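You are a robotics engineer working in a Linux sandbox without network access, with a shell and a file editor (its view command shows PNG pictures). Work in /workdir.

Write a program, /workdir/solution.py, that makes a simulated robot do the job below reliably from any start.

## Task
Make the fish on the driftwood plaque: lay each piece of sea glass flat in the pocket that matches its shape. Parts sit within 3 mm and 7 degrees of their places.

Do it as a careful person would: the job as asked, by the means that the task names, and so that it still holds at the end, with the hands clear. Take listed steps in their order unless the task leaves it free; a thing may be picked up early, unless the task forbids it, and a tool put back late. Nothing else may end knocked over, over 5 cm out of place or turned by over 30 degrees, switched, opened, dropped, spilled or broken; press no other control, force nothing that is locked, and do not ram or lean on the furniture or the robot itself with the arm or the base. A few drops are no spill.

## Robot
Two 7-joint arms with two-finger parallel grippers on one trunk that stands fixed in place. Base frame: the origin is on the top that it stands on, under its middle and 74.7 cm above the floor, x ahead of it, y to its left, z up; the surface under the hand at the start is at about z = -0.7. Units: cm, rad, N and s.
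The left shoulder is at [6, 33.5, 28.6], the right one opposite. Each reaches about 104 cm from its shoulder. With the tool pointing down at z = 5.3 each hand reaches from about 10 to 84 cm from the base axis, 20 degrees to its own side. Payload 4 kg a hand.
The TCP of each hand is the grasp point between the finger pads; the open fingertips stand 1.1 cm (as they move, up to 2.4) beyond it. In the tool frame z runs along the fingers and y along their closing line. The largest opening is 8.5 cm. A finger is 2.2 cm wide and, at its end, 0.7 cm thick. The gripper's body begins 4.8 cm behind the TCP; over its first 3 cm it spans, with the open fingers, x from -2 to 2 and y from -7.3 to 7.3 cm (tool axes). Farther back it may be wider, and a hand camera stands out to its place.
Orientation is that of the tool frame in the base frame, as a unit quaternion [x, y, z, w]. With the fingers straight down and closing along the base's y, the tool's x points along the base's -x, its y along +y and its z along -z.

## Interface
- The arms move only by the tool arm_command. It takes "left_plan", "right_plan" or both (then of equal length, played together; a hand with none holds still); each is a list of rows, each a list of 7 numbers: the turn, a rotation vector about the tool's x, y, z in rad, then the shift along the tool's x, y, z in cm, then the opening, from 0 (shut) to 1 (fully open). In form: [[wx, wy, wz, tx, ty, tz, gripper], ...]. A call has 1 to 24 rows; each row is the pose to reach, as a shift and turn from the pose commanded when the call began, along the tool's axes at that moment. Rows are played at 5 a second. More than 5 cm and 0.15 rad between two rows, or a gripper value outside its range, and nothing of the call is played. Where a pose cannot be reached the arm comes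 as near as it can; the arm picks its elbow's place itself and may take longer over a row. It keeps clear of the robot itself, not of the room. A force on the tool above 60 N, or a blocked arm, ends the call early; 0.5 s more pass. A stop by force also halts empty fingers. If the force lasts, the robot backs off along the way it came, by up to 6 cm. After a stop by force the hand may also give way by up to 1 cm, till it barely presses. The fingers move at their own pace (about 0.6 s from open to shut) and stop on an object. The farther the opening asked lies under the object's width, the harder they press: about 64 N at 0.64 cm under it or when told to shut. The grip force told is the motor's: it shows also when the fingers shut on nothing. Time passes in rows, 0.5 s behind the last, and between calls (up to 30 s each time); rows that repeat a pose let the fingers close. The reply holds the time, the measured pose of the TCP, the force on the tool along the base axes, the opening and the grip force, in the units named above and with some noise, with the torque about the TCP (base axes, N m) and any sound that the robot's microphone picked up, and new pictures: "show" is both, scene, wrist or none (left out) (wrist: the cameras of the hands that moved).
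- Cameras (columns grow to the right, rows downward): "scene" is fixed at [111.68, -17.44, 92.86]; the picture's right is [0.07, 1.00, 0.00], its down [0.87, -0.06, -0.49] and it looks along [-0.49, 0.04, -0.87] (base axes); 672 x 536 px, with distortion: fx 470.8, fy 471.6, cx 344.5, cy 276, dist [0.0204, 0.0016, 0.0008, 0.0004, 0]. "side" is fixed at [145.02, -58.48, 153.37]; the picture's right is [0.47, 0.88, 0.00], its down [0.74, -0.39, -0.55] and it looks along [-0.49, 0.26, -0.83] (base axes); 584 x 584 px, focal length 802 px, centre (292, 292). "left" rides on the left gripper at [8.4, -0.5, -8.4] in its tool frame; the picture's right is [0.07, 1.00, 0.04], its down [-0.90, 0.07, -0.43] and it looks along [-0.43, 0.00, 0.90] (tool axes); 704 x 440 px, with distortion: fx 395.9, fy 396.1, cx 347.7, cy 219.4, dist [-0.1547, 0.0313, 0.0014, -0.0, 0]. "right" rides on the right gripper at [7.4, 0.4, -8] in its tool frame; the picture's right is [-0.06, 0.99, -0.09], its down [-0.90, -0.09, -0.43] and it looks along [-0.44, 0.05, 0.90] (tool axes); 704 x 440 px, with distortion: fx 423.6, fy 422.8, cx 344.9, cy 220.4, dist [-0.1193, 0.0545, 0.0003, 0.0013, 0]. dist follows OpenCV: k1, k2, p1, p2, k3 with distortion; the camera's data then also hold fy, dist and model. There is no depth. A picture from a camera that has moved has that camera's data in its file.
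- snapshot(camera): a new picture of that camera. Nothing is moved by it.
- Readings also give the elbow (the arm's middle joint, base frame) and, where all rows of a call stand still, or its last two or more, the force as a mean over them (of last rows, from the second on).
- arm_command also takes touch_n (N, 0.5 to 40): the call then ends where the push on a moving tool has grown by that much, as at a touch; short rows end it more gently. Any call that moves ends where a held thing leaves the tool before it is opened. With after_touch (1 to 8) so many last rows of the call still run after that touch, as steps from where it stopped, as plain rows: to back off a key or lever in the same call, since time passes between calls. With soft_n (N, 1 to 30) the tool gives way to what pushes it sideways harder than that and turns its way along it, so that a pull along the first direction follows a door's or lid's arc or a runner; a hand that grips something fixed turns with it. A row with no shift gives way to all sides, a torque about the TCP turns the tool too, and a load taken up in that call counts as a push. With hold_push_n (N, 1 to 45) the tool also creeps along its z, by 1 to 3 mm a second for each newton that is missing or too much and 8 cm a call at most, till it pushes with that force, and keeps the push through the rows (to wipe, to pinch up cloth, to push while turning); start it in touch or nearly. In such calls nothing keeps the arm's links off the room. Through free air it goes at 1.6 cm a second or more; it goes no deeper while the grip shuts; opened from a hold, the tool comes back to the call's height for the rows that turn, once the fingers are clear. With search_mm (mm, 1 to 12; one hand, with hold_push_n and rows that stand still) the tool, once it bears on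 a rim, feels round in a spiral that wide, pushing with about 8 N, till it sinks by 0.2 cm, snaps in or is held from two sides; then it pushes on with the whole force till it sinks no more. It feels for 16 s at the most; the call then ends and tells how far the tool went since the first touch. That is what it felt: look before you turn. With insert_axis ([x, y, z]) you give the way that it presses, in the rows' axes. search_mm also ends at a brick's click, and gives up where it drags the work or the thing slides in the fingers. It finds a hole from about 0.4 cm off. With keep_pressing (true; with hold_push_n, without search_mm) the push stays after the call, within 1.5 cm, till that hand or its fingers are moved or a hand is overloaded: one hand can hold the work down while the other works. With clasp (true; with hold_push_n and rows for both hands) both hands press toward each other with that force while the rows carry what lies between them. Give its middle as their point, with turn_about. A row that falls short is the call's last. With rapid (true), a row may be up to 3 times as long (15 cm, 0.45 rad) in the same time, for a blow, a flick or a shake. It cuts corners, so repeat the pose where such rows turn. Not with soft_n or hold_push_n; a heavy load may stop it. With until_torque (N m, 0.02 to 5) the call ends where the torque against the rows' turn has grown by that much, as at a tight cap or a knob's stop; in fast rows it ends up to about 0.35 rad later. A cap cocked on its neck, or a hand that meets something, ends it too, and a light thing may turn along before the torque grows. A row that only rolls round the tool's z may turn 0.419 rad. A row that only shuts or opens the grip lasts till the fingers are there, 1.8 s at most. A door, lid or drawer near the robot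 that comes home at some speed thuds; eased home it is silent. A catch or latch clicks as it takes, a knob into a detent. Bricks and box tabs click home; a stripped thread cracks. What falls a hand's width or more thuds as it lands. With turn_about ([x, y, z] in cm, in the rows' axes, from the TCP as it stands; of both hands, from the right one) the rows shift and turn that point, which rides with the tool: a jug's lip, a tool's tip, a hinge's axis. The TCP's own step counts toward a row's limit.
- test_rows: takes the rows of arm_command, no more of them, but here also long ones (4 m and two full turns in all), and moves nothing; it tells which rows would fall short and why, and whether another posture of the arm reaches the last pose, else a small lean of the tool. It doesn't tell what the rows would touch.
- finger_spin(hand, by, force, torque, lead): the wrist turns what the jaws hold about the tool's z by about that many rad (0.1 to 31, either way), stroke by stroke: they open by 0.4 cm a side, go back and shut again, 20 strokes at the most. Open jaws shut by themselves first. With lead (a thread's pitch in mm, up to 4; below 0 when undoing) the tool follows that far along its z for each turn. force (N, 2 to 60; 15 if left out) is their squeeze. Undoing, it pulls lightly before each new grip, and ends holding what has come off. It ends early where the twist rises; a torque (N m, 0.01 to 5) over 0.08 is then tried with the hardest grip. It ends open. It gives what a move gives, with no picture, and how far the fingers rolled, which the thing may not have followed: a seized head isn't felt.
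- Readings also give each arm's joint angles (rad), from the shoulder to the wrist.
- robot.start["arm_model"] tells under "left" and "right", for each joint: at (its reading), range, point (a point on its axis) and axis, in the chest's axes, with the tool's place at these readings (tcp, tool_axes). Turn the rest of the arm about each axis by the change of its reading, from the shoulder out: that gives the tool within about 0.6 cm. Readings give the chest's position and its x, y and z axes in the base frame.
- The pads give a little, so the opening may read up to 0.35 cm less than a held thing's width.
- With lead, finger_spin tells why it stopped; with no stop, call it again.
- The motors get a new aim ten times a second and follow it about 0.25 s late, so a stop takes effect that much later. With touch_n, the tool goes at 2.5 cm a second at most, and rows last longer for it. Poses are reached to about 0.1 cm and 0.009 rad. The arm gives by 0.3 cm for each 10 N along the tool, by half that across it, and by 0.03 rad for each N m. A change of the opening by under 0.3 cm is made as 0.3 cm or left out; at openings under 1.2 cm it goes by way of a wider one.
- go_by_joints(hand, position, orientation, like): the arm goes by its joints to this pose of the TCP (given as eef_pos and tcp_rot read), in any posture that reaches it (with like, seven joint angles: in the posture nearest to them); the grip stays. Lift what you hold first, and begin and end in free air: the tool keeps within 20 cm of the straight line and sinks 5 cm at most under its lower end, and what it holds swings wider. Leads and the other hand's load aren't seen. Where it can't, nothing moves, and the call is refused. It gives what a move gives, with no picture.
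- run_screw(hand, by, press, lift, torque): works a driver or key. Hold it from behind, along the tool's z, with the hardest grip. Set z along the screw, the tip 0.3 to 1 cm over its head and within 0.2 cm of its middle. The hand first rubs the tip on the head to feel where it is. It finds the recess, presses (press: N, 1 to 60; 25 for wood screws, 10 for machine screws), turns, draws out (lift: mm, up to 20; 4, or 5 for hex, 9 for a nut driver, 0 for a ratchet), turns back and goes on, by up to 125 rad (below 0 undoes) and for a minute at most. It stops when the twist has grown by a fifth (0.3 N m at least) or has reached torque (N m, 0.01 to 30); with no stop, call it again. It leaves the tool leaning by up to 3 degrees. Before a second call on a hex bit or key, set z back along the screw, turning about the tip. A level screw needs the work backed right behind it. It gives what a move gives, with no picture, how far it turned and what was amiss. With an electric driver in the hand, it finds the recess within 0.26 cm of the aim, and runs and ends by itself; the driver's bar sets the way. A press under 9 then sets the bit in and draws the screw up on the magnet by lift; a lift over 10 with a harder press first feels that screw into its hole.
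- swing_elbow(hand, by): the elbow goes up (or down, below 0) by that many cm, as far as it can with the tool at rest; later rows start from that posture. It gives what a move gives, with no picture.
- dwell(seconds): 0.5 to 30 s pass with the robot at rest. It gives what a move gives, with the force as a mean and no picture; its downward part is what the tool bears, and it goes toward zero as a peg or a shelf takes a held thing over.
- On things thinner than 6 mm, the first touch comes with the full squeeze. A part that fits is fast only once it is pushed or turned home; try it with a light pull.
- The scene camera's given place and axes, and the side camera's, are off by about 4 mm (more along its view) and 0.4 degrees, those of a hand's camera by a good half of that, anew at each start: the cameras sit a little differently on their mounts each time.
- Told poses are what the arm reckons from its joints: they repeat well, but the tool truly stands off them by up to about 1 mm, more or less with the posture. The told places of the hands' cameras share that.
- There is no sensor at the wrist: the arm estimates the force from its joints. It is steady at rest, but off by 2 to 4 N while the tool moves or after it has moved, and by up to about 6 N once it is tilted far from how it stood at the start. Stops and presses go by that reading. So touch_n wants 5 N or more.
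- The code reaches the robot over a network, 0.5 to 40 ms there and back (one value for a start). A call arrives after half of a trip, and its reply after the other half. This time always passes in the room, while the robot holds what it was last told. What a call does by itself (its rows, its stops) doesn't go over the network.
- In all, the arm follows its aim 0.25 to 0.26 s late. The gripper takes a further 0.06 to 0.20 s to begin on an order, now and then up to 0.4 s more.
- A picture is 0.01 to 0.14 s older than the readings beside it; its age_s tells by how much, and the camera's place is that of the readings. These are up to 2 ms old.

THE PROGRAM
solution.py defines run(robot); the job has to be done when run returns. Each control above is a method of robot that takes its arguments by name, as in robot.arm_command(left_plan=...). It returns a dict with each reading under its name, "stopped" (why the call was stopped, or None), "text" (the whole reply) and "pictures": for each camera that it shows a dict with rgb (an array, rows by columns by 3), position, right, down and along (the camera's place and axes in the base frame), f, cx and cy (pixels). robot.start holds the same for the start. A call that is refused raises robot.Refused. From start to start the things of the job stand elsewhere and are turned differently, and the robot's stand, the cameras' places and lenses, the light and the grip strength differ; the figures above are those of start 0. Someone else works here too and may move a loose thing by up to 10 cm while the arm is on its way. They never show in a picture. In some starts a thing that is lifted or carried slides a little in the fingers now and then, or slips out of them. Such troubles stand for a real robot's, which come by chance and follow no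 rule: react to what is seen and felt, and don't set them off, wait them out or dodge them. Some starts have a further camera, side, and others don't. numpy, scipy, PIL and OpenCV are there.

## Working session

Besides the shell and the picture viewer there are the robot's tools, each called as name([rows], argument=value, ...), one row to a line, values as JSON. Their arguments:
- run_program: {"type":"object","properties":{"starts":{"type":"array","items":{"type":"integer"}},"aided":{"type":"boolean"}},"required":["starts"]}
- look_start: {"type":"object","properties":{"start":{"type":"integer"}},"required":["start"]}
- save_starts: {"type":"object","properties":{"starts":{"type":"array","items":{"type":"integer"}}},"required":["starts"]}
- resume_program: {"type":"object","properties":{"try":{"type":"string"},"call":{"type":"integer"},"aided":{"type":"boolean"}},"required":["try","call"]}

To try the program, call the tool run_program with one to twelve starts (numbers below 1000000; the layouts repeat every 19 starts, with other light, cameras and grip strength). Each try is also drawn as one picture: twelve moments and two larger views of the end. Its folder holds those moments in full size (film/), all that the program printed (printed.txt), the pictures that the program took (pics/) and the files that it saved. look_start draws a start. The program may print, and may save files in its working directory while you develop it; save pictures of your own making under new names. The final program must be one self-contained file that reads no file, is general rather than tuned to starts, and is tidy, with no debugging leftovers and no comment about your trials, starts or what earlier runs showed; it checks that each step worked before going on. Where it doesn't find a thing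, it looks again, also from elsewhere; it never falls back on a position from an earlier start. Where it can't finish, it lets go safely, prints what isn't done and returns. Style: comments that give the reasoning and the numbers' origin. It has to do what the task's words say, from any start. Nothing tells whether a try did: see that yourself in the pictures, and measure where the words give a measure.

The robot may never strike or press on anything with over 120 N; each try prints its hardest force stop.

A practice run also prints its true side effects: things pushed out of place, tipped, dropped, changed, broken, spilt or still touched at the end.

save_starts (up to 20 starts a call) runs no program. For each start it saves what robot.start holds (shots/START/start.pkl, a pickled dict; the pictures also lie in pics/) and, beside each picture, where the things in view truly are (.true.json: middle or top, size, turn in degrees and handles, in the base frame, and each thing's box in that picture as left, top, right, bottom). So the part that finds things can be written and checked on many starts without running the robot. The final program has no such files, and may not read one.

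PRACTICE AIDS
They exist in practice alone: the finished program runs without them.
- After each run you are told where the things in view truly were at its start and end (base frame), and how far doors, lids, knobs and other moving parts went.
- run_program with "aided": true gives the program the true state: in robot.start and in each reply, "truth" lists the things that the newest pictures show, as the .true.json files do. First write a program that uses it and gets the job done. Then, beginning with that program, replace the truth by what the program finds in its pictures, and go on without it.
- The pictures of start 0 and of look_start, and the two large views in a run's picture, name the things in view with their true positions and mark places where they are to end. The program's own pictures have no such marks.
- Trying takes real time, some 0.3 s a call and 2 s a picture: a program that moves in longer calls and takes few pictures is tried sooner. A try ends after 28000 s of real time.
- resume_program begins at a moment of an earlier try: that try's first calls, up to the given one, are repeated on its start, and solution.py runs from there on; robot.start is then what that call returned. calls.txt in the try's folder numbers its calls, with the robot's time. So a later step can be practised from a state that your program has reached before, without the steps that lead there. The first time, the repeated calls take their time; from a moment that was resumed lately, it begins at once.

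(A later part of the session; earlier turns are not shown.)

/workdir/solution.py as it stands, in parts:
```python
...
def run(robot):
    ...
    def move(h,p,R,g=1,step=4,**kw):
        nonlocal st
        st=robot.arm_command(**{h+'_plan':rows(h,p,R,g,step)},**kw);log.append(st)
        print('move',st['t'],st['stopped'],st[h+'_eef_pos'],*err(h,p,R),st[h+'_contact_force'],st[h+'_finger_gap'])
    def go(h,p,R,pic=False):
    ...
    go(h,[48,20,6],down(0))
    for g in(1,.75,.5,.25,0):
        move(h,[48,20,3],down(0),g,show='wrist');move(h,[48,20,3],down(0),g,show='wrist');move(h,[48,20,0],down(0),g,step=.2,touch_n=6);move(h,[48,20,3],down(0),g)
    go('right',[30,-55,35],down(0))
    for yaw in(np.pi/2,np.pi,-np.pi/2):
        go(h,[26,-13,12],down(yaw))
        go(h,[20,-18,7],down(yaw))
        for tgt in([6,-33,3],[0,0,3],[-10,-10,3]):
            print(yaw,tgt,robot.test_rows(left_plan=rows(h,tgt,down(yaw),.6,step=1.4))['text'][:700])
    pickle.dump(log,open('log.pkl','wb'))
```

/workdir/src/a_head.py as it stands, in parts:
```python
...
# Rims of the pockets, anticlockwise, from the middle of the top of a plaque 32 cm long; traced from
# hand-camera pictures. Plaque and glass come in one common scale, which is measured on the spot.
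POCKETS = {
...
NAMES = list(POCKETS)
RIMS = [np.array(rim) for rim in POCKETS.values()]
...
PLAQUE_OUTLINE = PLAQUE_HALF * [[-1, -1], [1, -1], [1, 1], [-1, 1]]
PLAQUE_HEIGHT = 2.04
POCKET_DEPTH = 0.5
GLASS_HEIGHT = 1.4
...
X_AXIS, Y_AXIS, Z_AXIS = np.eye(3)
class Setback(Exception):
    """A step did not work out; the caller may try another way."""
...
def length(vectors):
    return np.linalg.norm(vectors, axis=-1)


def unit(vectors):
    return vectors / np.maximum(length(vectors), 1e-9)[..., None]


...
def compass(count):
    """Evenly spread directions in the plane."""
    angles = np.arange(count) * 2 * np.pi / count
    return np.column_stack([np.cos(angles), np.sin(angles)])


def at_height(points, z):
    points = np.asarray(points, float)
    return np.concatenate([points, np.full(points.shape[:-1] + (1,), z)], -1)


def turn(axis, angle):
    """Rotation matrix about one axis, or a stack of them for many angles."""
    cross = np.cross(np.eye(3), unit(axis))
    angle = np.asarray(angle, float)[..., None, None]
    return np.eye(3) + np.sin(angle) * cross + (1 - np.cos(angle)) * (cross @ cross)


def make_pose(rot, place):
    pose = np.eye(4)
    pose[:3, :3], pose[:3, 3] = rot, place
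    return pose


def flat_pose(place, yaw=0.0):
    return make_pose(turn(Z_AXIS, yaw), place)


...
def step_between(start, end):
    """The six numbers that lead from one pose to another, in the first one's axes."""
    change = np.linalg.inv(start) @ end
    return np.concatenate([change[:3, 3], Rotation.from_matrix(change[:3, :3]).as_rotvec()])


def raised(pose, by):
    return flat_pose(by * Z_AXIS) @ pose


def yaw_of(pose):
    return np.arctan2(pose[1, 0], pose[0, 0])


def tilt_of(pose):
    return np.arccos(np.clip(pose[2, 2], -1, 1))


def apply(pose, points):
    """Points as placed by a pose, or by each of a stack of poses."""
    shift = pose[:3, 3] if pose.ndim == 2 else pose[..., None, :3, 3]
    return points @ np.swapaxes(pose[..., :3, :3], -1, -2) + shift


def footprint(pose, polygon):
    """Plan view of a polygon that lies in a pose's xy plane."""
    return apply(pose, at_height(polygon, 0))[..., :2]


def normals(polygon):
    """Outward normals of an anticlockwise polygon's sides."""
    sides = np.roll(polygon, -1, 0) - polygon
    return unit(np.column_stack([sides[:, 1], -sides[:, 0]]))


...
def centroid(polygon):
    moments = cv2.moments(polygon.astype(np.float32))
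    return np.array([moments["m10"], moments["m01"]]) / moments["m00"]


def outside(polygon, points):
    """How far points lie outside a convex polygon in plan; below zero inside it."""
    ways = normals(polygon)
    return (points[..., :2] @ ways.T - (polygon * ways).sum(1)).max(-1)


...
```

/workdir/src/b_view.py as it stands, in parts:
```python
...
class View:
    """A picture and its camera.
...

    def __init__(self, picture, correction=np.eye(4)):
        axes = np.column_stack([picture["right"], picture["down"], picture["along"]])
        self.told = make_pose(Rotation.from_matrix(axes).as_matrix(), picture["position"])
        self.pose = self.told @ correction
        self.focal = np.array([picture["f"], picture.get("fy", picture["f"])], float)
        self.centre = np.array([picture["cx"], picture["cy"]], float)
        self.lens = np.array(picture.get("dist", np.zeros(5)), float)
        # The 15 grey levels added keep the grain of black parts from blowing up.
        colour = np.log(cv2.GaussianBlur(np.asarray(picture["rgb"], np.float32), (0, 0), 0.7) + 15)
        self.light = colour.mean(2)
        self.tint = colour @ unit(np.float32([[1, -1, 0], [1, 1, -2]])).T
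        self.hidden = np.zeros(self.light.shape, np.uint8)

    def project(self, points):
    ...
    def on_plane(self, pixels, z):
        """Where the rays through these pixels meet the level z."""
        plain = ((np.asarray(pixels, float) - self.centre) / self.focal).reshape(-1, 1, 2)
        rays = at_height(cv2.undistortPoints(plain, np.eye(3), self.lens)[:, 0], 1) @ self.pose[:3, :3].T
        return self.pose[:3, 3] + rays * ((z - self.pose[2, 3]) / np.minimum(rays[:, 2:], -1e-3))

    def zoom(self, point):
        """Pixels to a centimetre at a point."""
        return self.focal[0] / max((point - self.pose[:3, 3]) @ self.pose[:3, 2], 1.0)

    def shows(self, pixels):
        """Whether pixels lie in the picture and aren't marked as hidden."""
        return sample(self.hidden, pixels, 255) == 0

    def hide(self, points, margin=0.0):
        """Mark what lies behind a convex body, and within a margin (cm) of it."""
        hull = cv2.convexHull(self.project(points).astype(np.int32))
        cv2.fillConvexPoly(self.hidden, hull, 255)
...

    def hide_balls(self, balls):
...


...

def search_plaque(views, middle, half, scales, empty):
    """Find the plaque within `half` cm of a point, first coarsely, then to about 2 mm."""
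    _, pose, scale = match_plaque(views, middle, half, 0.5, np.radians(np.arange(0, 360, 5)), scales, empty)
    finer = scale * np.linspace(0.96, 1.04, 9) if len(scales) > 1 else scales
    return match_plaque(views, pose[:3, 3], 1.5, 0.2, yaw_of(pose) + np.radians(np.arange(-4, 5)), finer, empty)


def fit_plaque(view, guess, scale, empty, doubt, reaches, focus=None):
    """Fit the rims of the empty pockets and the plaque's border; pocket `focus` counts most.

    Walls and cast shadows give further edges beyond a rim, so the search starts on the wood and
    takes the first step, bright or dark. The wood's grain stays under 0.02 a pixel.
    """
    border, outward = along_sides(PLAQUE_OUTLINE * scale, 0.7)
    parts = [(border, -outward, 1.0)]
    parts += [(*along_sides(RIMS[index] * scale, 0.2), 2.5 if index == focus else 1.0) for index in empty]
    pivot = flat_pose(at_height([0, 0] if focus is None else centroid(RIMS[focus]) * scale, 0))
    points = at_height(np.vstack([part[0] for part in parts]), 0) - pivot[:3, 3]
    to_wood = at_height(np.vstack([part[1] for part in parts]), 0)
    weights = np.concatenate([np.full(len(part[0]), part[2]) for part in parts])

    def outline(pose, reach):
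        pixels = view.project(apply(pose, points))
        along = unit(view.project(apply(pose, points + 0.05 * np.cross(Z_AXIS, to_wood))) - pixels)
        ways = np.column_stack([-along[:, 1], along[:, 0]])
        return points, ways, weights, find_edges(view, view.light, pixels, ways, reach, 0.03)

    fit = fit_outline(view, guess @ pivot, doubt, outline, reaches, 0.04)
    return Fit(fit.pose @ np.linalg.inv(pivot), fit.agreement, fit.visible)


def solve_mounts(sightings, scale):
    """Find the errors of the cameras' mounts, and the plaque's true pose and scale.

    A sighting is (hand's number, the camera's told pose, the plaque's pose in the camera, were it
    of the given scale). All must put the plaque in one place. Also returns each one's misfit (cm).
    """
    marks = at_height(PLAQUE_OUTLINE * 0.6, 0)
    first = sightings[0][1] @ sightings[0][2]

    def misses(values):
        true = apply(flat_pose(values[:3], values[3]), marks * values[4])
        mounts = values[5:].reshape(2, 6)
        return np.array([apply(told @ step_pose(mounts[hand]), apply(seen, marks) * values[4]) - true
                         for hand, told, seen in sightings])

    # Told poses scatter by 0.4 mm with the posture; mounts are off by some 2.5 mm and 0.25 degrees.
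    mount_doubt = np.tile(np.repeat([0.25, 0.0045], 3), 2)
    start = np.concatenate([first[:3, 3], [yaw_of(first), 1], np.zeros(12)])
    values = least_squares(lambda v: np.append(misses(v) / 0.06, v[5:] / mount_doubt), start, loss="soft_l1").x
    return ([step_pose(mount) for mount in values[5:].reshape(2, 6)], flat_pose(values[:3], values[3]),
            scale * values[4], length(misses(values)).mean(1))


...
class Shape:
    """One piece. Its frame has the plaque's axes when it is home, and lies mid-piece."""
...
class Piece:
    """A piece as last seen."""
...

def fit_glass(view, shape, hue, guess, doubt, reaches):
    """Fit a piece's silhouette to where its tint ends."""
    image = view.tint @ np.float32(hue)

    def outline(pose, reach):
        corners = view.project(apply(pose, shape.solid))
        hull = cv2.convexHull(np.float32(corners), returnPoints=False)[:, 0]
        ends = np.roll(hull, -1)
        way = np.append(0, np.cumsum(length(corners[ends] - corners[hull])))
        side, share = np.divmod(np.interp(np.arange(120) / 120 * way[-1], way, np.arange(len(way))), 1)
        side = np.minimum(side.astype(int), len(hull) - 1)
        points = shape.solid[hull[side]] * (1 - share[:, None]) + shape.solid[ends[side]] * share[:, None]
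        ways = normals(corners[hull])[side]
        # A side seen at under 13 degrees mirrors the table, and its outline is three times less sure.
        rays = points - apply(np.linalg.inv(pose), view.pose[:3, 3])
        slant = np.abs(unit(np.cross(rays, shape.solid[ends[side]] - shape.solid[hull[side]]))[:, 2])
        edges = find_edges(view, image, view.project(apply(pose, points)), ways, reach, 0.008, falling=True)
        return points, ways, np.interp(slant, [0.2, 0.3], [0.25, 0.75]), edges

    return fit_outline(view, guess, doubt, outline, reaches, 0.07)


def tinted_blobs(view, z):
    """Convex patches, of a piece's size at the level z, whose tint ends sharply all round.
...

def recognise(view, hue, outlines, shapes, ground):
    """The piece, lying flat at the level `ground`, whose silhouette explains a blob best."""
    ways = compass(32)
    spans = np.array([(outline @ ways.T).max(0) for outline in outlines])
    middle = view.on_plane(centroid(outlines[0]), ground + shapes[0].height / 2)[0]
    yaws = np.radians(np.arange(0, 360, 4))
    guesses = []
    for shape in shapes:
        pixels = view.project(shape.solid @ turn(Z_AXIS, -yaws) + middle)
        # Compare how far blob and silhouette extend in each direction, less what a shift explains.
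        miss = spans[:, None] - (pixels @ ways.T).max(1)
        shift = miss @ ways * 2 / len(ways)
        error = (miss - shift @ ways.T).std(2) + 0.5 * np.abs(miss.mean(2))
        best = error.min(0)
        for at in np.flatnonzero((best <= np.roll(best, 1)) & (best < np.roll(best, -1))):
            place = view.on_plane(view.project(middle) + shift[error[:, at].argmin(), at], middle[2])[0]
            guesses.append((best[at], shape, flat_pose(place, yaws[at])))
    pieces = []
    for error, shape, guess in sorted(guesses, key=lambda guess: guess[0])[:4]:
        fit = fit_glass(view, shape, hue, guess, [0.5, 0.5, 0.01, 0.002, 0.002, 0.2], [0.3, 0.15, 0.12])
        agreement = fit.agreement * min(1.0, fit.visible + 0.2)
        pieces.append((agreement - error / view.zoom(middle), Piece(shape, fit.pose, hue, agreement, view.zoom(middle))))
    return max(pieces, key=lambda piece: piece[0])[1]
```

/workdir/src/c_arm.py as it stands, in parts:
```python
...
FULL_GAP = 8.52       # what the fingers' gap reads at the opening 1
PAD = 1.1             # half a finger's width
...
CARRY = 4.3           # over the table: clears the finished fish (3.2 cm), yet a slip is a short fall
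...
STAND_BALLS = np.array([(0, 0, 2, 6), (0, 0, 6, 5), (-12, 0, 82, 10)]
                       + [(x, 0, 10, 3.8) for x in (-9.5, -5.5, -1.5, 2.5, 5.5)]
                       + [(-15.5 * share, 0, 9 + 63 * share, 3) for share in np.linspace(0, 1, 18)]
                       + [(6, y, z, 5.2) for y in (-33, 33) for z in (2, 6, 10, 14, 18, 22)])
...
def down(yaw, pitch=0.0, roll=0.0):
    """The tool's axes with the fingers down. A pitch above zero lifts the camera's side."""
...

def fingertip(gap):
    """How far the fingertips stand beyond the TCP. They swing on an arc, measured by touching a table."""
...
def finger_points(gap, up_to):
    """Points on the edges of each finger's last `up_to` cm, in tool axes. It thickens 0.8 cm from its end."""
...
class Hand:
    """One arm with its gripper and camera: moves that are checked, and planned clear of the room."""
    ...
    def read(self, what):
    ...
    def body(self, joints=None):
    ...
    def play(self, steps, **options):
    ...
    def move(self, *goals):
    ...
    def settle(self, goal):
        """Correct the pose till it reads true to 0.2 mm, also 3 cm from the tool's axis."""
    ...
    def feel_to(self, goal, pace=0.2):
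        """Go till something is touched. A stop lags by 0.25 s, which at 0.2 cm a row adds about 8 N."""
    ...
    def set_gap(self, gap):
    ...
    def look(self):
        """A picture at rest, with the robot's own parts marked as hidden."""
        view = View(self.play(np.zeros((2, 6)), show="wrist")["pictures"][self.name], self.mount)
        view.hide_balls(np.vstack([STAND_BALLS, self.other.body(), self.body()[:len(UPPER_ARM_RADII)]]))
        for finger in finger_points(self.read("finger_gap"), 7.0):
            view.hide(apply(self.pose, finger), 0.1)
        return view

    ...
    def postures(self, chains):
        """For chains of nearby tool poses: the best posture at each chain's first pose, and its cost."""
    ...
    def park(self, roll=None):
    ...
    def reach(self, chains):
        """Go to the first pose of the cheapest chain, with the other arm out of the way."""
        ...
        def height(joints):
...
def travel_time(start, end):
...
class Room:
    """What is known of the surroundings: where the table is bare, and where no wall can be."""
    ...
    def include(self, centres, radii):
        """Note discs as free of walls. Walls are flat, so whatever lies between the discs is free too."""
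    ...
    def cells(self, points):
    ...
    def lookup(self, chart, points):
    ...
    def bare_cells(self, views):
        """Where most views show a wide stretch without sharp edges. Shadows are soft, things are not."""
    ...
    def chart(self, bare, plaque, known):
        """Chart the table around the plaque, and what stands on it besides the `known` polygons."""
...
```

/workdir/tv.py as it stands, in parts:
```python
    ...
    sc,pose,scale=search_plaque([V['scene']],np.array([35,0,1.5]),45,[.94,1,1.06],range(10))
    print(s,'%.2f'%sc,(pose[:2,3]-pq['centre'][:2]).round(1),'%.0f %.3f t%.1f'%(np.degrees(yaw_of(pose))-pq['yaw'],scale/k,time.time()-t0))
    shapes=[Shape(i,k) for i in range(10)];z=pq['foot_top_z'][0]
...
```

```bash
cd /workdir && wc -l src/* && grep -n "def outside\|cached_property\|hide_balls\|def apply" src/*.py && python3 - <<'E'
import pickle
for s in range(20):
    d=pickle.load(open(f'shots/{s}/start.pkl','rb'))
    print(s,[round(x) for x in d['left_eef_pos']],[round(x,1) for x in d['left_joint angles']],[round(x) for x in d['right_eef_pos']],[round(x,1) for x in d['right_joint angles']])
E
```

```text
  176 src/a_head.py
  323 src/b_view.py
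  370 src/c_arm.py
   48 src/exp1.py
   49 src/kin0.py
  966 total
src/a_head.py:12:from functools import cached_property
src/a_head.py:125:def apply(pose, points):
src/a_head.py:161:def outside(polygon, points):
src/b_view.py:59:    def hide_balls(self, balls):
src/c_arm.py:187:        view.hide_balls(np.vstack([STAND_BALLS, self.other.body(), self.body()[:len(UPPER_ARM_RADII)]]))
0 [44, 14, 26] [-0.0, 0.4, -0.7, 1.6, 0.3, 1.2, 2.4] [49, -34, 27] [-0.8, 0.8, -1.6, 1.6, 0.8, 1.6, 2.4]
1 [47, 39, 26] [0.3, 0.3, 0.6, 1.7, -0.2, 1.2, -2.8] [38, -2, 30] [0.7, 0.3, -0.1, 1.5, 0.0, 1.3, 2.3]
2 [42, 34, 26] [2.1, -0.8, 1.4, 1.8, 0.8, 1.5, 2.3] [37, -5, 32] [0.6, 0.3, -0.2, 1.5, 0.1, 1.4, 2.4]
3 [48, 25, 26] [-0.5, 0.6, -1.2, 1.6, 0.6, 1.4, 2.4] [43, -16, 33] [-0.1, 0.3, -0.7, 1.5, 0.2, 1.4, 2.5]
4 [45, 10, 28] [0.1, 0.4, -0.6, 1.5, 0.2, 1.3, 2.4] [44, -31, 31] [-0.9, 0.6, -1.5, 1.6, 0.6, 1.5, 2.4]
5 [45, 10, 30] [0.2, 0.4, -0.5, 1.4, 0.2, 1.4, 2.4] [55, -37, 25] [0.6, 0.7, 1.1, 1.5, -0.6, 1.4, -2.5]
6 [37, -4, 25] [0.7, 0.5, -0.2, 1.4, 0.1, 1.3, 2.2] [43, -62, 29] [-0.5, 0.4, 0.2, 1.4, -0.1, 1.3, -2.4]
7 [46, 28, 27] [-0.7, 0.6, -1.3, 1.6, 0.6, 1.4, 2.4] [44, -14, 31] [-0.1, 0.4, -0.7, 1.5, 0.2, 1.4, 2.4]
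8 [43, 17, 34] [0.1, 0.2, -0.5, 1.5, 0.1, 1.4, 2.6] [41, -20, 33] [-0.4, 0.3, -1.0, 1.6, 0.3, 1.4, 2.5]
9 [52, 32, 24] [-0.7, 0.8, -1.3, 1.5, 0.8, 1.4, 2.4] [37, -6, 32] [0.6, 0.3, -0.2, 1.5, 0.1, 1.4, 2.4]
10 [38, -2, 26] [0.8, 0.4, -0.1, 1.5, 0.0, 1.2, 2.3] [49, -48, 34] [0.3, 0.5, 1.1, 1.4, -0.4, 1.5, -2.4]
11 [37, 7, 32] [0.7, 0.2, 0.0, 1.5, -0.0, 1.4, 2.5] [49, -32, 26] [-0.8, 0.8, -1.5, 1.6, 0.8, 1.5, 2.4]
12 [50, 22, 31] [-0.2, 0.5, -0.8, 1.4, 0.3, 1.4, 2.6] [42, -20, 34] [-0.4, 0.3, -1.0, 1.6, 0.3, 1.4, 2.5]
13 [42, 45, 29] [0.6, 0.3, 1.2, 1.7, -0.3, 1.3, -2.5] [37, 3, 32] [0.9, 0.4, 0.0, 1.3, -0.0, 1.4, 2.3]
14 [49, 23, 31] [-0.4, 0.6, -1.2, 1.4, 0.5, 1.5, 2.4] [43, -17, 33] [-0.1, 0.3, -0.7, 1.5, 0.2, 1.4, 2.5]
15 [45, 31, 26] [-0.7, 0.4, -1.1, 1.7, 0.4, 1.2, 2.7] [45, -10, 28] [0.2, 0.4, -0.5, 1.5, 0.2, 1.3, 2.4]
16 [42, 18, 32] [0.0, 0.2, -0.5, 1.6, 0.1, 1.4, 2.6] [49, -23, 25] [-0.3, 0.5, -0.8, 1.6, 0.4, 1.2, 2.6]
17 [51, 45, 32] [0.3, 0.5, 1.0, 1.4, -0.4, 1.5, -2.5] [38, 1, 26] [0.8, 0.4, -0.0, 1.5, 0.0, 1.3, 2.3]
18 [52, 15, 24] [-0.1, 0.6, -0.7, 1.4, 0.4, 1.3, 2.4] [52, -31, 25] [-0.6, 0.6, -1.0, 1.5, 0.5, 1.3, 2.6]
19 [45, 11, 28] [0.1, 0.4, -0.5, 1.5, 0.2, 1.3, 2.4] [48, -25, 32] [-0.6, 0.6, -1.3, 1.5, 0.6, 1.5, 2.4]
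```

```bash
cd /workdir && cat > src/d_grip.py <<'E'
# ---------------------------------------------------------------------------------------------
# Grips
# ---------------------------------------------------------------------------------------------

ENTRY = 1.1           # the gap exceeds a piece's width by this much on the way down to it
RELEASE = 0.4         # and by this much to let go of it between its neighbours
SQUEEZE = 0.45        # asked under the width: about 45 N by the robot's description


@dataclass(eq=False)
class Grip:
    tool: np.ndarray        # the tool's pose in the piece's frame
    width: float
    cost: float


def pinch(shape, closing):
    """Where two pads hold a piece best when they close along a direction: middle, width and skew.

    Skew is how far the line between the two contacts is off their normals: the friction that the
    grip needs. It is taken at its worst for a hand that is up to 3 mm out of place.
    """
    ends = np.roll(shape.outline, -1, 0)
    counts = (length(ends - shape.outline) / 0.1).astype(int) + 1
    points = np.vstack([np.linspace(*side, endpoint=False) for side in zip(shape.outline, ends, counts)])
    outward = np.repeat(normals(shape.outline), counts, 0)
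    across = np.array([closing[1], -closing[0]])
    offsets = np.linspace(-1.8, 1.8, 37)
    skews, depths = [], []
    for offset in offsets:
        aside = np.abs(points @ across - offset)
        depth = np.where(aside < PAD, points @ closing, np.nan)
        first, second = depth > np.nanmax(depth) - 0.004, depth < np.nanmin(depth) + 0.004
        # A pad's face pushes along the closing line, its edge along the normal of the glass.
        push = np.where(aside[:, None] < PAD - 0.1, closing, outward)
        lines = unit(points[first, None] - points[second])
        straight = np.minimum(np.abs((lines * push[first, None]).sum(2)), np.abs((lines * push[second]).sum(2)))
        skews.append(np.arccos(min(straight.max(), 1)))
        depths.append((np.nanmin(depth), np.nanmax(depth)))
    skews = maximum_filter1d(skews, 7) + 0.03 * np.abs(offsets)
    best = np.argmin(skews)
    return offsets[best] * across + np.mean(depths[best]) * closing, np.ptp(depths[best]), skews[best]


def make_grips(shape, closings, most_skew, leans, tips):
    """Grips along these directions, either way round, with the fingertips `tips` cm over the piece's underside."""
    grips = []
    for closing in closings:
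        middle, width, skew = pinch(shape, closing)
        if skew > most_skew or width + ENTRY > FULL_GAP:
            continue
        on_a_side = np.abs(normals(shape.core) @ closing).max() > 1 - 1e-6
        for half_turn, (pitch, roll) in itertools.product((0, np.pi), leans):
            rot = down(np.arctan2(-closing[0], closing[1]) + half_turn, pitch, roll)
            # The more the hand leans, the more it holds with the pads' lower corners.
            holding = rot @ [-PAD * np.clip(pitch / 0.7, -1, 1), 0, fingertip(width)]
            lowest = (finger_points(width, 0) @ rot[2]).min()
            place = at_height(middle - holding[:2], tips - shape.height / 2 - lowest)
            cost = 60 * skew + 8 * (not on_a_side) + 12 * abs(pitch) + 80 * abs(roll)
            grips.append(Grip(make_pose(rot, place), width, cost))
    return grips


class Grips:
    """The ways to hold one piece."""

    def __init__(self, shape):
        self.shape = shape

    @cached_property
    def square(self):
        """For the pocket: upright, one pad flat on a side, the fingertips 1.5 mm short of the wood."""
        tips = self.shape.height * POCKET_DEPTH / GLASS_HEIGHT + 0.15
        return make_grips(self.shape, normals(self.shape.core), 0.1, [(0, 0)], tips)

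    @cached_property
    def rough(self):
        """For fetching a piece from an awkward place: deep, from any side, leaning if need be."""
        closings = np.vstack([normals(self.shape.core), compass(36)[:18]])
        leans = list(itertools.product(np.linspace(-0.6, 1.05, 12), (0, -0.14, 0.14)))
        return make_grips(self.shape, closings, 0.45, leans, 0.25)


def finger_room(grips, tools, extra, up_to, room_at):
    """The least room (cm) that the fingers have at each grip, when open by `extra` more than its width."""
    points = np.array([finger_points(grip.width + extra, up_to).reshape(-1, 3) for grip in grips])
    return room_at(apply(tools, points)).min(1)

E
cat > src/e_job.py <<'E'
# ---------------------------------------------------------------------------------------------
# The job
# ---------------------------------------------------------------------------------------------

# A hand camera looks 26 degrees off the tool's axis, so at this pitch it looks straight down.
CAMERA_DOWN = 0.45
# From the seat: up to carrying height and aside, so that the camera sees the pocket past the piece.
BESIDE_POCKET = flat_pose([-4.3, 0, -2.9])


@dataclass
class Plan:
    cost: float
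    hand: Hand
    piece: Piece
    grip: Grip
    spot: np.ndarray = None     # where the piece is laid down to be gripped anew, if not in its pocket

    @property
    def grasp(self):
        return self.piece.pose @ self.grip.tool


def from_above(tools):
    """Chains of poses: at carrying height over each of these, then down at it."""
    return np.stack([raised(tools, CARRY), tools], -3).reshape(-1, 2, 4, 4)


def from_beside(seats):
    return np.stack([seats @ BESIDE_POCKET, seats], -3).reshape(-1, 2, 4, 4)


class Job:
    def __init__(self, robot):
        self.robot, self.room = robot, Room()
        readings = dict(robot.start)
        self.hands = [Hand(name, robot, readings, self.room) for name in ("left", "right")]
        for hand, other in zip(self.hands, self.hands[::-1]):
            hand.other = other
        for balls in [STAND_BALLS] + [hand.body() for hand in self.hands]:
            self.room.include(balls[:, :3], balls[:, 3])
        self.fixed_cameras = [name for name in robot.start["pictures"] if name not in ("left", "right")]
        self.plaque = self.scale = self.bare = None
        self.shapes, self.grips = [], []
        self.loose = {}         # piece: how many views have shown it there
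        self.placed = {}        # pocket's number: piece

    @property
    def empty(self):
        return [index for index in range(len(RIMS)) if index not in self.placed]

    @property
    def border(self):
        return footprint(self.plaque, PLAQUE_OUTLINE * self.scale)

    # Looking

    def fixed_views(self):
        views = [View(self.robot.snapshot(camera=name)["pictures"][name]) for name in self.fixed_cameras]
        for view in views:
            view.hide_balls(np.vstack([STAND_BALLS] + [hand.body() for hand in self.hands]))
            self.room.include(view.pose[:3, 3], 0)
        return views

    def look_at(self, hand, point, distance, pitches, yaws=np.radians(np.arange(0, 360, 20))):
        """A picture that has a point near its middle, from whichever of the tool's attitudes comes cheapest."""
        for aside in ([[0, 0]], 0.2 * distance * compass(6)):
            tools = []
            for yaw, pitch, shift in itertools.product(yaws, pitches, at_height(aside, 0)):
                rot = down(yaw, pitch)
                tools.append([make_pose(rot, point + shift - rot @ apply(hand.camera, distance * Z_AXIS))])
            if hand.postures(np.array(tools))[1].min() < 6:
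                break
        hand.reach(np.array(tools))
        return hand.look()

    def calibrate(self):
        """Show the plaque to each hand's camera from three sides.

        Turning the hand tells a camera's sideways error, pitching it the error along the tool, and
        changing the distance tells the plaque's scale from its height. Returns the views.
        """
        everywhere = at_height([35, 0], self.room.ground + PLAQUE_HEIGHT)
        score, self.plaque, self.scale = search_plaque(self.fixed_views(), everywhere, 45, [0.94, 1, 1.06], self.empty)
        if score < PLAQUE_SCORE:
            for hand in self.hands:
                hand.park()
            raise Setback("the plaque is not in sight")
        self.room.include(at_height(self.border, 0), 10)
        views, sightings = [], []
        for hand in sorted(self.hands, key=lambda hand: length(hand.pose[:2, 3] - self.plaque[:2, 3])):
            # Begin with the camera on the shoulder's side, from where the wrist can turn on by half a turn.
            ahead = self.plaque[:2, 3] - hand.chain.shoulder[:2]
            for yaw, pitch, distance in ((0, CAMERA_DOWN, 34), (-np.pi / 2, 0, 22), (-np.pi, 0.3, 24)):
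                yaws = np.arctan2(ahead[1], ahead[0]) - yaw + np.linspace(-0.4, 0.4, 5)
                view = self.look_at(hand, self.plaque[:3, 3], distance, [pitch], yaws)
                _, guess, seeming = search_plaque([view], self.plaque[:3, 3], 12, self.scale * np.array([0.96, 1.02]),
                                                  self.empty)
                # A plaque of another scale looks the same from a distance in proportion.
                guess[:3, 3] += (guess[:3, 3] - view.pose[:3, 3]) * (self.scale / seeming - 1)
                fit = fit_plaque(view, guess, self.scale, self.empty, [1, 1, 1, 0.03, 0.03, 0.05], [0.4, 0.25, 0.12, 0.08])
                views.append((hand, view))
                if fit.agreement > 0.6:
                    sightings.append((self.hands.index(hand), view.told, np.linalg.inv(view.pose) @ fit.pose))
            hand.park()
            views.append((hand, hand.look()))
        if len(sightings) < 5:
            raise Setback("the hands' cameras don't show the plaque clearly")
        mounts, self.plaque, self.scale, misfits = solve_mounts(sightings, self.scale)
        if misfits.max() > 0.2:
            raise Setback("the views of the plaque disagree")
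        for hand, mount in zip(self.hands, mounts):
            hand.mount = mount
        for hand, view in views:
            view.pose = view.told @ hand.mount
        self.room.ground = self.plaque[2, 3] - PLAQUE_HEIGHT * self.scale
        self.shapes = [Shape(index, self.scale) for index in range(len(RIMS))]
        self.grips = [Grips(shape) for shape in self.shapes]
        return [view for _, view in views]

    def survey(self, views):
        self.bare = self.room.bare_cells(views)
        for view in sorted(views, key=lambda view: view.zoom(self.plaque[:3, 3])):
            self.note_pieces(view)

    def note_pieces(self, view):
        """Bring the list of loose pieces up to date with a view, and return those that it shows."""
        shapes = [self.shapes[index] for index in self.empty]
        level = self.room.ground + GLASS_HEIGHT * self.scale / 2
        seen = []
        for hue, outlines in tinted_blobs(view, level):
            place = view.on_plane(centroid(outlines[0]), level)[0]
            if 0 < outside(self.border, place) < 70:
                piece = recognise(view, hue, outlines, shapes, self.room.ground)
                if piece.agreement > 0.45:
                    seen.append(piece)
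        for old in list(self.loose):
            place = old.pose[:3, 3]
            in_view = view.shows(view.project(apply(old.pose, old.shape.solid * 1.3))).all()
            if in_view and all(length(piece.pose[:3, 3] - place) > 2.5 for piece in seen):
                # At 12 pixels to a centimetre no piece is overlooked; from afar one may be.
                self.loose[old] -= 1
                if self.loose[old] < 0 or view.zoom(place) > 12:
                    del self.loose[old]
        for piece in seen:
            same = [old for old in self.loose if length(piece.pose[:3, 3] - old.pose[:3, 3]) < 2.5]
            best = max([piece] + same, key=lambda one: one.agreement * one.zoom)
            self.loose[piece if piece.zoom > 18 else best] = 1 + sum([self.loose.pop(old) for old in same])
        sure = [piece for piece in self.loose if self.is_sure(piece)]
        self.room.chart(self.bare, self.border, [footprint(piece.pose, piece.shape.outline) for piece in sure])
        return seen

    def is_sure(self, piece):
        """Whether a piece is really there: off the table's level a thing seems elsewhere in each view."""
        return piece.agreement > 0.6 and (self.loose[piece] > 1 or piece.zoom > 12)

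    def search(self):
        """Look for missing pieces: by the fixed cameras, then closely at doubtful things, then all over the table."""
        for hand in self.hands:
            hand.park()
        for view in self.fixed_views() + [hand.look() for hand in self.hands]:
            self.note_pieces(view)
        doubtful = sorted(self.loose, key=lambda piece: -piece.agreement)
        around = at_height(self.plaque[:2, 3] + np.vstack([25 * compass(6), 50 * compass(10)]), self.room.ground)
        for point in [piece.pose[:3, 3] for piece in doubtful] + list(around):
            if self.wanted():
                return
            if self.room.lookup(self.room.to_table, point) < 5:
                hand = min(self.hands, key=lambda hand: abs(length(point[:2] - hand.chain.shoulder[:2]) - 45))
                try:
                    self.note_pieces(self.look_at(hand, point, 31, [-0.5, -0.15, 0.15, CAMERA_DOWN, 0.8]))
                except Setback as setback:
                    print(setback)

    def wanted(self):
        return [piece for piece in self.loose if self.is_sure(piece) and piece.shape.index not in self.placed
                and self.room.lookup(self.room.to_table, piece.pose[:3, 3]) < 8]

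    # Planning

    def grip_costs(self, piece, grips):
        """The grips' own costs, raised where the fingers would have little room beside the piece."""
        things = [footprint(other.pose, other.shape.outline) for other in self.loose
                  if other is not piece and self.is_sure(other) and length(other.pose[:3, 3] - piece.pose[:3, 3]) < 12]

        def room_at(points):
            unknown = self.room.lookup(self.room.to_clutter, points)
            return np.min([outside(polygon, points) for polygon in things + [self.border]] + [unknown.clip(0.3)], 0)

        room = finger_room(grips, piece.pose @ [grip.tool for grip in grips], ENTRY, 1.6, room_at)
        return [grip.cost for grip in grips] + 100 * np.maximum(0.5 - room, 0)

    def seat_costs(self, hand, shape):
        """Postures and costs for laying a piece in its pocket with each square grip."""
        grips = self.grips[shape.index].square
        seats = self.plaque @ shape.home @ [grip.tool for grip in grips]
        joints, cost = hand.postures(from_beside(seats))
        for index in self.placed:
            rim = footprint(self.plaque, RIMS[index] * self.scale)
            cost[finger_room(grips, seats, RELEASE, 0.8, lambda points: outside(rim, points)) < 0.15] = np.inf
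        return joints, cost

    def plan_direct(self, piece):
        """The cheapest way to take a piece straight to its pocket."""
        grips = self.grips[piece.shape.index].square
        plans = []
        for hand in self.hands:
            there, take_cost = hand.postures(from_above(piece.pose @ [grip.tool for grip in grips]))
            home, seat_cost = self.seat_costs(hand, piece.shape)
            cost = (self.grip_costs(piece, grips) + take_cost + seat_cost + 5 * (not hand.other.parked)
                    + travel_time(hand.joints, there) + travel_time(there, home))
            plans.append(Plan(cost.min(), hand, piece, grips[cost.argmin()]))
        return min(plans, key=lambda plan: plan.cost)

    def free_spots(self, shape, near):
        """Poses on bare table from which a piece can go straight to its pocket, and their costs."""
        points = self.room.grid[::8, ::8].reshape(-1, 2)
        room = np.min([self.room.lookup(self.room.to_clutter, points), outside(self.border, points)]
                      + [length(points - piece.pose[:2, 3]) - 3.5 for piece in self.loose], 0)
        cost = (20 * np.maximum(7 - room, 0) + 20 * self.room.lookup(self.room.to_table, points)
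                + 0.3 * length(points - self.plaque[:2, 3]) + 0.1 * length(points - near[:2]))
        chosen = np.repeat(np.argsort(cost)[:24], 8)
        spots = np.array([flat_pose(at_height(points[at], self.room.ground + shape.height / 2), number * np.pi / 4)
                          for number, at in enumerate(chosen)])
        tools = spots[:, None] @ [grip.tool for grip in self.grips[shape.index].square]
        onward = [hand.postures(from_above(tools))[1].reshape(tools.shape[:2]) + self.seat_costs(hand, shape)[1]
                  for hand in self.hands]
        return spots, cost[chosen] + 2 * np.min(onward, (0, 2))

    def plan_relay(self, piece):
        """The cheapest way to move a piece to a free spot."""
        grips = self.grips[piece.shape.index].rough
        own_costs = self.grip_costs(piece, grips)
        spots, spot_costs = self.free_spots(piece.shape, piece.pose[:3, 3])
        plans = []
        for hand in self.hands:
            there, cost = hand.postures(from_above(piece.pose @ [grip.tool for grip in grips]))
            cost += own_costs + travel_time(hand.joints, there)
            for best in np.argsort(cost)[:3]:
                onward, more = hand.postures(from_above(spots @ grips[best].tool))
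                more += spot_costs + travel_time(there[best], onward)
                plans.append(Plan(RELAY_COST + cost[best] + more.min(), hand, piece, grips[best], spots[more.argmin()]))
        return min(plans, key=lambda plan: plan.cost)

    def plan(self, pieces):
        plan = min((self.plan_direct(piece) for piece in pieces), key=lambda plan: plan.cost)
        if plan.cost > RELAY_COST:
            plan = min([plan] + [self.plan_relay(piece) for piece in pieces], key=lambda plan: plan.cost)
        if not np.isfinite(plan.cost):
            raise Setback(f"no hand can take the {plan.piece.shape.name} where it lies")
        return plan

    # Handling

    def approach(self, plan):
        """Hover over a piece and look again, till the grip planned from the last picture is right below."""
        for _ in range(4):
            hand, expected = plan.hand, plan.piece
            hand.reach(from_above(plan.grasp))
            hand.gap = FULL_GAP
            hand.play(np.zeros((1, 6)))
            seen = self.note_pieces(hand.look())
            if not any(piece.shape is expected.shape or length(piece.pose[:3, 3] - expected.pose[:3, 3]) < 3 for piece in seen):
                self.loose.pop(expected, None)
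                self.note_pieces(self.look_at(hand, expected.pose[:3, 3], 31, [0, 0.2, CAMERA_DOWN, 0.8]))
                raise Setback(f"the {expected.shape.name} is no longer where it was seen")
            plan = self.plan([min(seen, key=lambda piece: length(piece.pose[:3, 3] - expected.pose[:3, 3]))])
            off = step_between(hand.pose, raised(plan.grasp, CARRY))
            if plan.hand is hand and length(off[:3]) < 2.5 and length(off[3:]) < 0.3:
                return plan
        raise Setback(f"the {plan.piece.shape.name} looks different in each picture")

    def take(self, plan):
        hand, piece, grip = plan.hand, plan.piece, plan.grip
        grip.cost += 15         # taken back below: a grip that failed is the last to be tried again
        hand.gap = grip.width + ENTRY
        hand.move(raised(plan.grasp, CARRY - 1), raised(plan.grasp, 2.0))
        hand.feel_to(plan.grasp, 0.3)
        if hand.pose[2, 3] > plan.grasp[2, 3] + 0.2:
            raise Setback(f"the fingers met something on the way down to the {piece.shape.name}")
        hand.set_gap(grip.width - SQUEEZE)
        if not hand.squeezes or abs(hand.read("finger_gap") - grip.width) > 0.5:
            raise Setback(f"the fingers didn't close on the {piece.shape.name}")
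        hand.load = Piece(piece.shape, np.linalg.inv(hand.pose) @ piece.pose, piece.hue, piece.agreement, piece.zoom)
        self.loose.pop(piece, None)
        self.bare |= outside(footprint(piece.pose, piece.shape.outline), self.room.grid) < 2
        hand.move(raised(hand.pose, CARRY))
        grip.cost -= 15

    def measure_load(self, hand, view):
        """Fit the held piece's pose to a picture. Returns how far (cm) any of its corners has shifted."""
        load = hand.load
        fit = fit_glass(view, load.shape, load.hue, hand.pose @ load.pose, [0.3, 0.3, 0.03, 0.01, 0.01, 0.1], [0.3, 0.15, 0.1])
        pose = np.linalg.inv(hand.pose) @ fit.pose
        shift = length(apply(pose, load.shape.solid) - apply(load.pose, load.shape.solid)).max()
        load.pose, load.agreement = pose, fit.agreement
        return shift

    def let_go(self, hand):
        hand.load = None
        hand.set_gap(hand.gap + SQUEEZE + RELEASE)
        hand.move(raised(hand.pose, 1.0), raised(hand.pose, CARRY))

    def set_down(self, hand, spot):
        """Lay the held piece on the table, and look at it there."""
        goal = spot @ np.linalg.inv(hand.load.pose)
        hand.reach(from_above(goal))
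        hand.feel_to(raised(goal, -0.3), 0.3)
        self.let_go(hand)
        hand.set_gap(FULL_GAP)
        self.note_pieces(hand.look())

    def find_pocket(self, hand, index):
        """Hold the piece beside its pocket and measure the plaque there. Returns the view."""
        for _ in range(3):
            hand.reach(from_beside(self.plaque @ self.shapes[index].home @ np.linalg.inv(hand.load.pose)))
            view = hand.look()
            uncovered = view.hidden.copy()
            view.hide(apply(hand.pose @ hand.load.pose, hand.load.shape.solid), 0.3)
            for other in self.placed:
                view.hide(apply(self.plaque @ self.shapes[other].home, self.shapes[other].solid), 0.15)
            fit = fit_plaque(view, self.plaque, self.scale, self.empty, [0.3, 0.3, 0.05, 0.002, 0.002, 0.02],
                             [0.3, 0.15, 0.08], index)
            view.hidden = uncovered
            if fit.agreement > 0.6:
                return view, fit.pose
            self.find_plaque()
        raise Setback(f"the pocket of the {NAMES[index]} can't be made out")

    def find_plaque(self):
        score, pose, _ = search_plaque(self.fixed_views(), self.plaque[:3, 3], 15, [self.scale], range(len(RIMS)))
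        self.plaque = pose

    def lay_in(self, hand):
        """Line the held piece up with its pocket and lower it till it rests on the floor."""
        piece = hand.load
        self.measure_load(hand, hand.look())
        view, plaque = self.find_pocket(hand, piece.shape.index)
        seat = plaque @ piece.shape.home @ np.linalg.inv(piece.pose)
        depth = POCKET_DEPTH * self.scale
        hand.move(raised(seat, 2.4), raised(seat, depth + 0.3))
        for shift in at_height(np.vstack([[0, 0], 0.12 * compass(4)[[0, 2, 1, 3]], 0.2 * compass(8)]), 0):
            aim = seat @ flat_pose(shift)
            hand.settle(raised(aim, depth + 0.3))
            hand.feel_to(raised(aim, -0.3), 0.15)
            if hand.pose[2, 3] < seat[2, 3] + depth / 2:
                break
            hand.move(raised(hand.pose, 0.5))
        else:
            raise Setback(f"the {piece.shape.name} doesn't sink into its pocket")
        self.let_go(hand)
        self.placed[piece.shape.index] = piece
        hand.look()

    def work(self):
        self.survey(self.calibrate() + self.fixed_views())
        for _ in range(30):
            if not self.empty:
                break
            try:
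                if not self.wanted():
                    self.search()
                wanted = self.wanted()
                if not wanted:
                    break
                self.room.include([piece.pose[:3, 3] for piece in wanted], 8)
                plan = self.approach(self.plan(wanted))
                self.take(plan)
                if plan.spot is None:
                    self.lay_in(plan.hand)
                else:
                    self.set_down(plan.hand, plan.spot)
            except Setback as setback:
                print(setback)
                for hand in self.hands:
                    if not hand.parked:
                        hand.load = None
                        hand.look()
                        hand.set_gap(hand.gap + 1)
                        hand.move(raised(hand.pose, CARRY))
                        hand.set_gap(FULL_GAP)
                        self.note_pieces(hand.look())
        for hand in self.hands:
            hand.park()
        print("empty", self.empty)


PLAQUE_SCORE = 0.2
RELAY_COST = 45


def run(robot):
    Job(robot).work()
E
cat > src/z_dev.py <<'E'


# ======================= development logging (not part of the final program) =======================
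import pickle as _pk, time as _tm, sys as _sys, traceback as _tb
np.set_printoptions(precision=3, suppress=True, linewidth=200)
_L = dict(log=None, job=None, n=0, t=0)
def _p(*a):
    print('%6.1f' % _L['t'], *a, file=_L['log'], flush=True)
def _ps(p): return '(%.2f %.2f %.2f %.1f)' % (*p[:3, 3], np.degrees(yaw_of(p)))
def _who(): return '<'.join(f.name for f in _tb.extract_stack()[::-1] if f.name[0] not in '_<' and f.name not in ('call', 'play', 'run', 'work', 'wrapped'))[:50]
class _Robot:
    def __init__(s, r): s._r = r; s.start = r.start; s.Refused = r.Refused
    def __getattr__(s, name):
        def _f(**kw):
            try: r = getattr(s._r, name)(**kw)
            except s.Refused as e: _p('REFUSED', name, e); raise
            _L['t'] = r.get('t', _L['t'])
            h = kw.get('hand') or ('left' if 'left_plan' in kw else 'right' if 'right_plan' in kw else None)
            if h:
                extra = 'dq %.2f' % np.abs(np.array(kw['like']) - r[h + '_joint angles']).max() if 'like' in kw else 'q3 %.2f' % r[h + '_joint angles'][2]
                _p('  .', name[:3], h[0], _who(), r[h + '_eef_pos'], 'F', r[h + '_contact_force'], 'gap', r[h + '_finger_gap'], r[h + '_grip_force'], extra, (r['stopped'] or '')[:70], {k: v for k, v in r.items() if 'sound' in k or 'heard' in k} or '')
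            _L['last'] = r
            return r
        return _f
def _wrap(owner, name, after):
    f = getattr(owner, name) if owner else globals()[name]
    def wrapped(*a, **k):
        t = _tm.time(); r = f(*a, **k); after(r, _tm.time() - t, *a, **k); return r
    if owner: setattr(owner, name, wrapped)
    else: globals()[name] = wrapped
def _init(r, dt, v, pic, *a): v._pic = pic; v._n = -1
def _save(v, hand=None):
    j = _L['job']; _L['n'] += 1; v._n = _L['n']
    pic = dict(v._pic); pic['rgb'] = cv2.imencode('.png', np.asarray(pic['rgb']))[1]
    pc = lambda p: (p.shape.index, p.pose, p.hue, p.agreement, p.zoom)
    _pk.dump(dict(pic=pic, pose=v.pose, hidden=cv2.imencode('.png', v.hidden)[1], who=_who(), hand=hand and hand.name, tool=hand and hand.pose, gap=hand and hand.read('finger_gap'),
                  load=hand and hand.load and pc(hand.load), plaque=j.plaque, scale=j.scale, ground=j.room.ground, placed=[pc(p) for p in j.placed.values()], loose=[pc(p) for p in j.loose],
                  truth=_L['last'].get('truth')), open('v%03d.pkl' % v._n, 'wb'))
    _p('VIEW', v._n, _who())
_wrap(View, '__init__', _init)
_wrap(Hand, 'look', lambda v, dt, h, *a, **k: _save(v, h))
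_wrap(Job, 'fixed_views', lambda vs, dt, j: [_save(v) for v in vs])
_wrap(None, 'search_plaque', lambda r, dt, *a: _p('search_plaque %.2f' % r[0], _ps(r[1]), '%.3f t%.1f' % (r[2], dt)))
_wrap(None, 'fit_plaque', lambda r, dt, v, g, *a: _p('fit_plaque v%d agree %.2f vis %.2f' % (v._n, r.agreement, r.visible), step_between(g, r.pose)))
_wrap(None, 'solve_mounts', lambda r, dt, *a: _p('mounts', *[step_between(np.eye(4), m) for m in r[0]], _ps(r[1]), 'scale %.4f' % r[2], r[3]))
def _fg(r, dt, v, sh, hue, g, *a):
    w = _who()
    if 'recognise' not in w and 'stray' not in w: _p('fit_glass', w, 'v%d #%d agree %.2f vis %.2f' % (v._n, sh.index, r.agreement, r.visible), step_between(g, r.pose))
_wrap(None, 'fit_glass', _fg)
_wrap(Job, 'note_pieces', lambda r, dt, j, v, *a: _p('seen v%d t%.1f' % (v._n, dt), *['#%d%s:%.2f' % (p.shape.index, _ps(p.pose), p.agreement) for p in r]))
def _pl(r, dt, j, ps):
    if len(ps) > 1: _p('loose', *['#%d(%.0f,%.0f):%.2f*%d' % (p.shape.index, *p.pose[:2, 3], p.agreement, n) for p, n in j.loose.items()])
    _p('PLAN #%d %s cost %.1f w %.2f gripcost %.1f lean %.2f t%.1f' % (r.piece.shape.index, r.hand.name, r.cost, r.grip.width, r.grip.cost, np.pi - tilt_of(r.grip.tool), dt), 'grasp', _ps(r.grasp), '' if r.spot is None else 'RELAY ' + _ps(r.spot))
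_wrap(Job, 'plan', _pl)
_wrap(Hand, 'route', lambda r, dt, *a: (len(r) > 2 or dt > 1) and _p('route', len(r), 't%.1f' % dt))
_wrap(Hand, 'feel_to', lambda r, dt, h, g, *a: _p('FEEL', _who(), r, 'rest', step_between(h.pose, g)[:3]))
def _sv(r, dt, j, *a):
    R = j.room; im = np.dstack([j.bare * 120 + (R.to_table == 0) * 100, (R.to_clutter > 0) * 200, (R.to_tall < 0) * 255]).astype(np.uint8)
    cv2.polylines(im, [np.int32(R.cells(R.hull))], True, (255, 255, 255))
    for p, n in j.loose.items(): cv2.putText(im, str(p.shape.index), tuple(np.int32(R.cells(p.pose[:2, 3])) + [-3, 3]), 0, .35, (0, 0, 0) if j.is_sure(p) else (255, 0, 255))
    cv2.imwrite('chart.png', im)
_wrap(Job, 'survey', _sv)
_wrap(Job, '__init__', lambda r, dt, j, *a: _L.update(job=j))
_run = run
_print = print
def print(*a, **k):
    if 'file' not in k: _p('PRINT', *a)
    _print(*a, **k)
def run(robot):
    _L['log'] = open('dev.log', 'w'); t = _tm.time()
    try: _run(_Robot(robot))
    except Exception: _p(_tb.format_exc()); raise
    finally: _print('sim %.0f s, real %.0f s, cpu %.0f s' % (_L['t'], _tm.time() - t, _tm.process_time()))
E
cat > build.sh <<'E'
#!/bin/bash
# build.sh [final]
cd /workdir
python3 - "$1" <<'P'
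import sys
parts=[open('src/'+n).read().strip('\n') for n in('a_head.py','b_view.py','c_arm.py','d_grip.py','e_job.py')]
s='\n\n\n'.join(parts)+'\n'
open('core.py','w').write(s)
open('solution.py','w').write(s if sys.argv[1]=='final' else s+open('src/z_dev.py').read())
P
python3 -c "import solution"
E
chmod +x build.sh && ./build.sh && python3 - <<'E'
from core import *
import time
for i in range(10):
    g=Grips(Shape(i,1.0));t=time.time()
    print(i,[(round(x.width,2),round(x.cost,1),round(np.degrees(yaw_of(x.tool)))) for x in g.square[::2]],len(g.rough),'%.1f'%(time.time()-t))
E
```

```text
0 [(np.float64(4.52), np.float64(0.6), 81), (np.float64(4.94), np.float64(1.0), 104), (np.float64(4.99), np.float64(0.3), -166), (np.float64(4.41), np.float64(0.5), -127), (np.float64(5.39), np.float64(0.5), -43), (np.float64(5.02), np.float64(0.1), -11)] 1728 0.3
1 [(np.float64(3.11), np.float64(2.4), 101), (np.float64(5.96), np.float64(4.3), -173), (np.float64(3.21), np.float64(3.0), -95), (np.float64(5.76), np.float64(0.1), -5)] 936 0.2
2 [(np.float64(2.97), np.float64(0.5), 98), (np.float64(5.92), np.float64(0.1), 178), (np.float64(2.97), np.float64(0.3), -81), (np.float64(5.92), np.float64(1.5), 0)] 1080 0.2
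3 [(np.float64(5.27), np.float64(0.4), 12), (np.float64(5.51), np.float64(0.7), 169), (np.float64(3.24), np.float64(2.0), -97)] 1080 0.2
4 [(np.float64(3.88), np.float64(0.1), -82), (np.float64(3.81), np.float64(0.2), 17), (np.float64(4.24), np.float64(4.9), 76), (np.float64(3.53), np.float64(0.0), 162)] 1584 0.3
5 [(np.float64(3.04), np.float64(1.8), 63), (np.float64(2.85), np.float64(0.9), -140)] 864 0.2
6 [(np.float64(2.56), np.float64(0.3), -40)] 1008 0.2
7 [(np.float64(2.87), np.float64(1.0), -4), (np.float64(5.08), np.float64(0.4), 84)] 1368 0.3
8 [(np.float64(3.86), np.float64(1.8), 93), (np.float64(2.87), np.float64(2.5), -179), (np.float64(3.63), np.float64(0.7), -66), (np.float64(2.71), np.float64(0.8), -19)] 1440 0.3
9 [(np.float64(2.48), np.float64(0.4), 57), (np.float64(2.47), np.float64(0.2), -155)] 1368 0.3
```

run_program(starts=[16], aided=true)

```text
start 16: the program crashed; ended at 6 s after 4 calls; force stops 0; side effects: none; picture: runs/005_start16/film.png
truly, at the start (base frame, cm): sea glass piece middle [50.9, -18.8, 0.2], turned 66.0 degrees; sea glass piece middle [35.3, 23.5, 0.2], turned 161.0 degrees; sea glass piece middle [54.5, -4.6, 0.2], turned 74.0 degrees; sea glass piece middle [37.5, -28.0, 0.2], turned 56.0 degrees; sea glass piece middle [28.1, 18.6, 0.2], turned -151.0 degrees; sea glass piece middle [60.3, -27.1, 0.2], turned -93.0 degrees; sea glass piece middle [63.5, 2.4, 0.2], turned -109.0 degrees; sea glass piece middle [16.8, -13.7, 0.2], turned -17.0 degrees; sea glass piece middle [50.9, 1.5, 0.2], turned -65.0 degrees; sea glass piece middle [30.8, -48.4, 0.2], turned 132.0 degrees; pottery shard middle [45.3, -42.2, -0.1], turned 14.0 degrees; driftwood plaque middle [35.0, -8.3, 0.5], turned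 -97.0 degrees; pottery shard middle [52.0, 27.7, -0.1], turned -112.0 degrees; mug middle [57.7, -59.4, 4.3], turned -166.0 degrees
truly, at the end (base frame, cm): sea glass piece middle [50.9, -18.8, 0.2], turned 66.0 degrees; sea glass piece middle [35.3, 23.5, 0.2], turned 161.0 degrees; sea glass piece middle [54.5, -4.6, 0.2], turned 74.0 degrees; sea glass piece middle [37.5, -28.0, 0.2], turned 56.0 degrees; sea glass piece middle [28.1, 18.6, 0.2], turned -151.0 degrees; sea glass piece middle [60.3, -27.1, 0.2], turned -93.0 degrees; sea glass piece middle [63.5, 2.4, 0.2], turned -109.0 degrees; sea glass piece middle [16.8, -13.7, 0.2], turned -17.0 degrees; sea glass piece middle [50.9, 1.5, 0.2], turned -65.0 degrees; sea glass piece middle [30.8, -48.4, 0.2], turned 132.0 degrees
sim 6 s, real 6 s, cpu 1 s
Traceback (most recent call last):
  File "solution.py", line 1423, in run
    try: _run(_Robot(robot))
         ~~~~^^^^^^^^^^^^^^^
  File "solution.py", line 1352, in run
    Job(robot).work()
    ~~~~~~~~~~~~~~~^^
  File "solution.py", line 1315, in work
    self.survey(self.calibrate() + self.fixed_views())
                ~~~~~~~~~~~~~~^^
  File "solution.py", line 1047, in calibrate
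    raise Setback("the plaque is not in sight")
<run_path>.Setback: the plaque is not in sight
```

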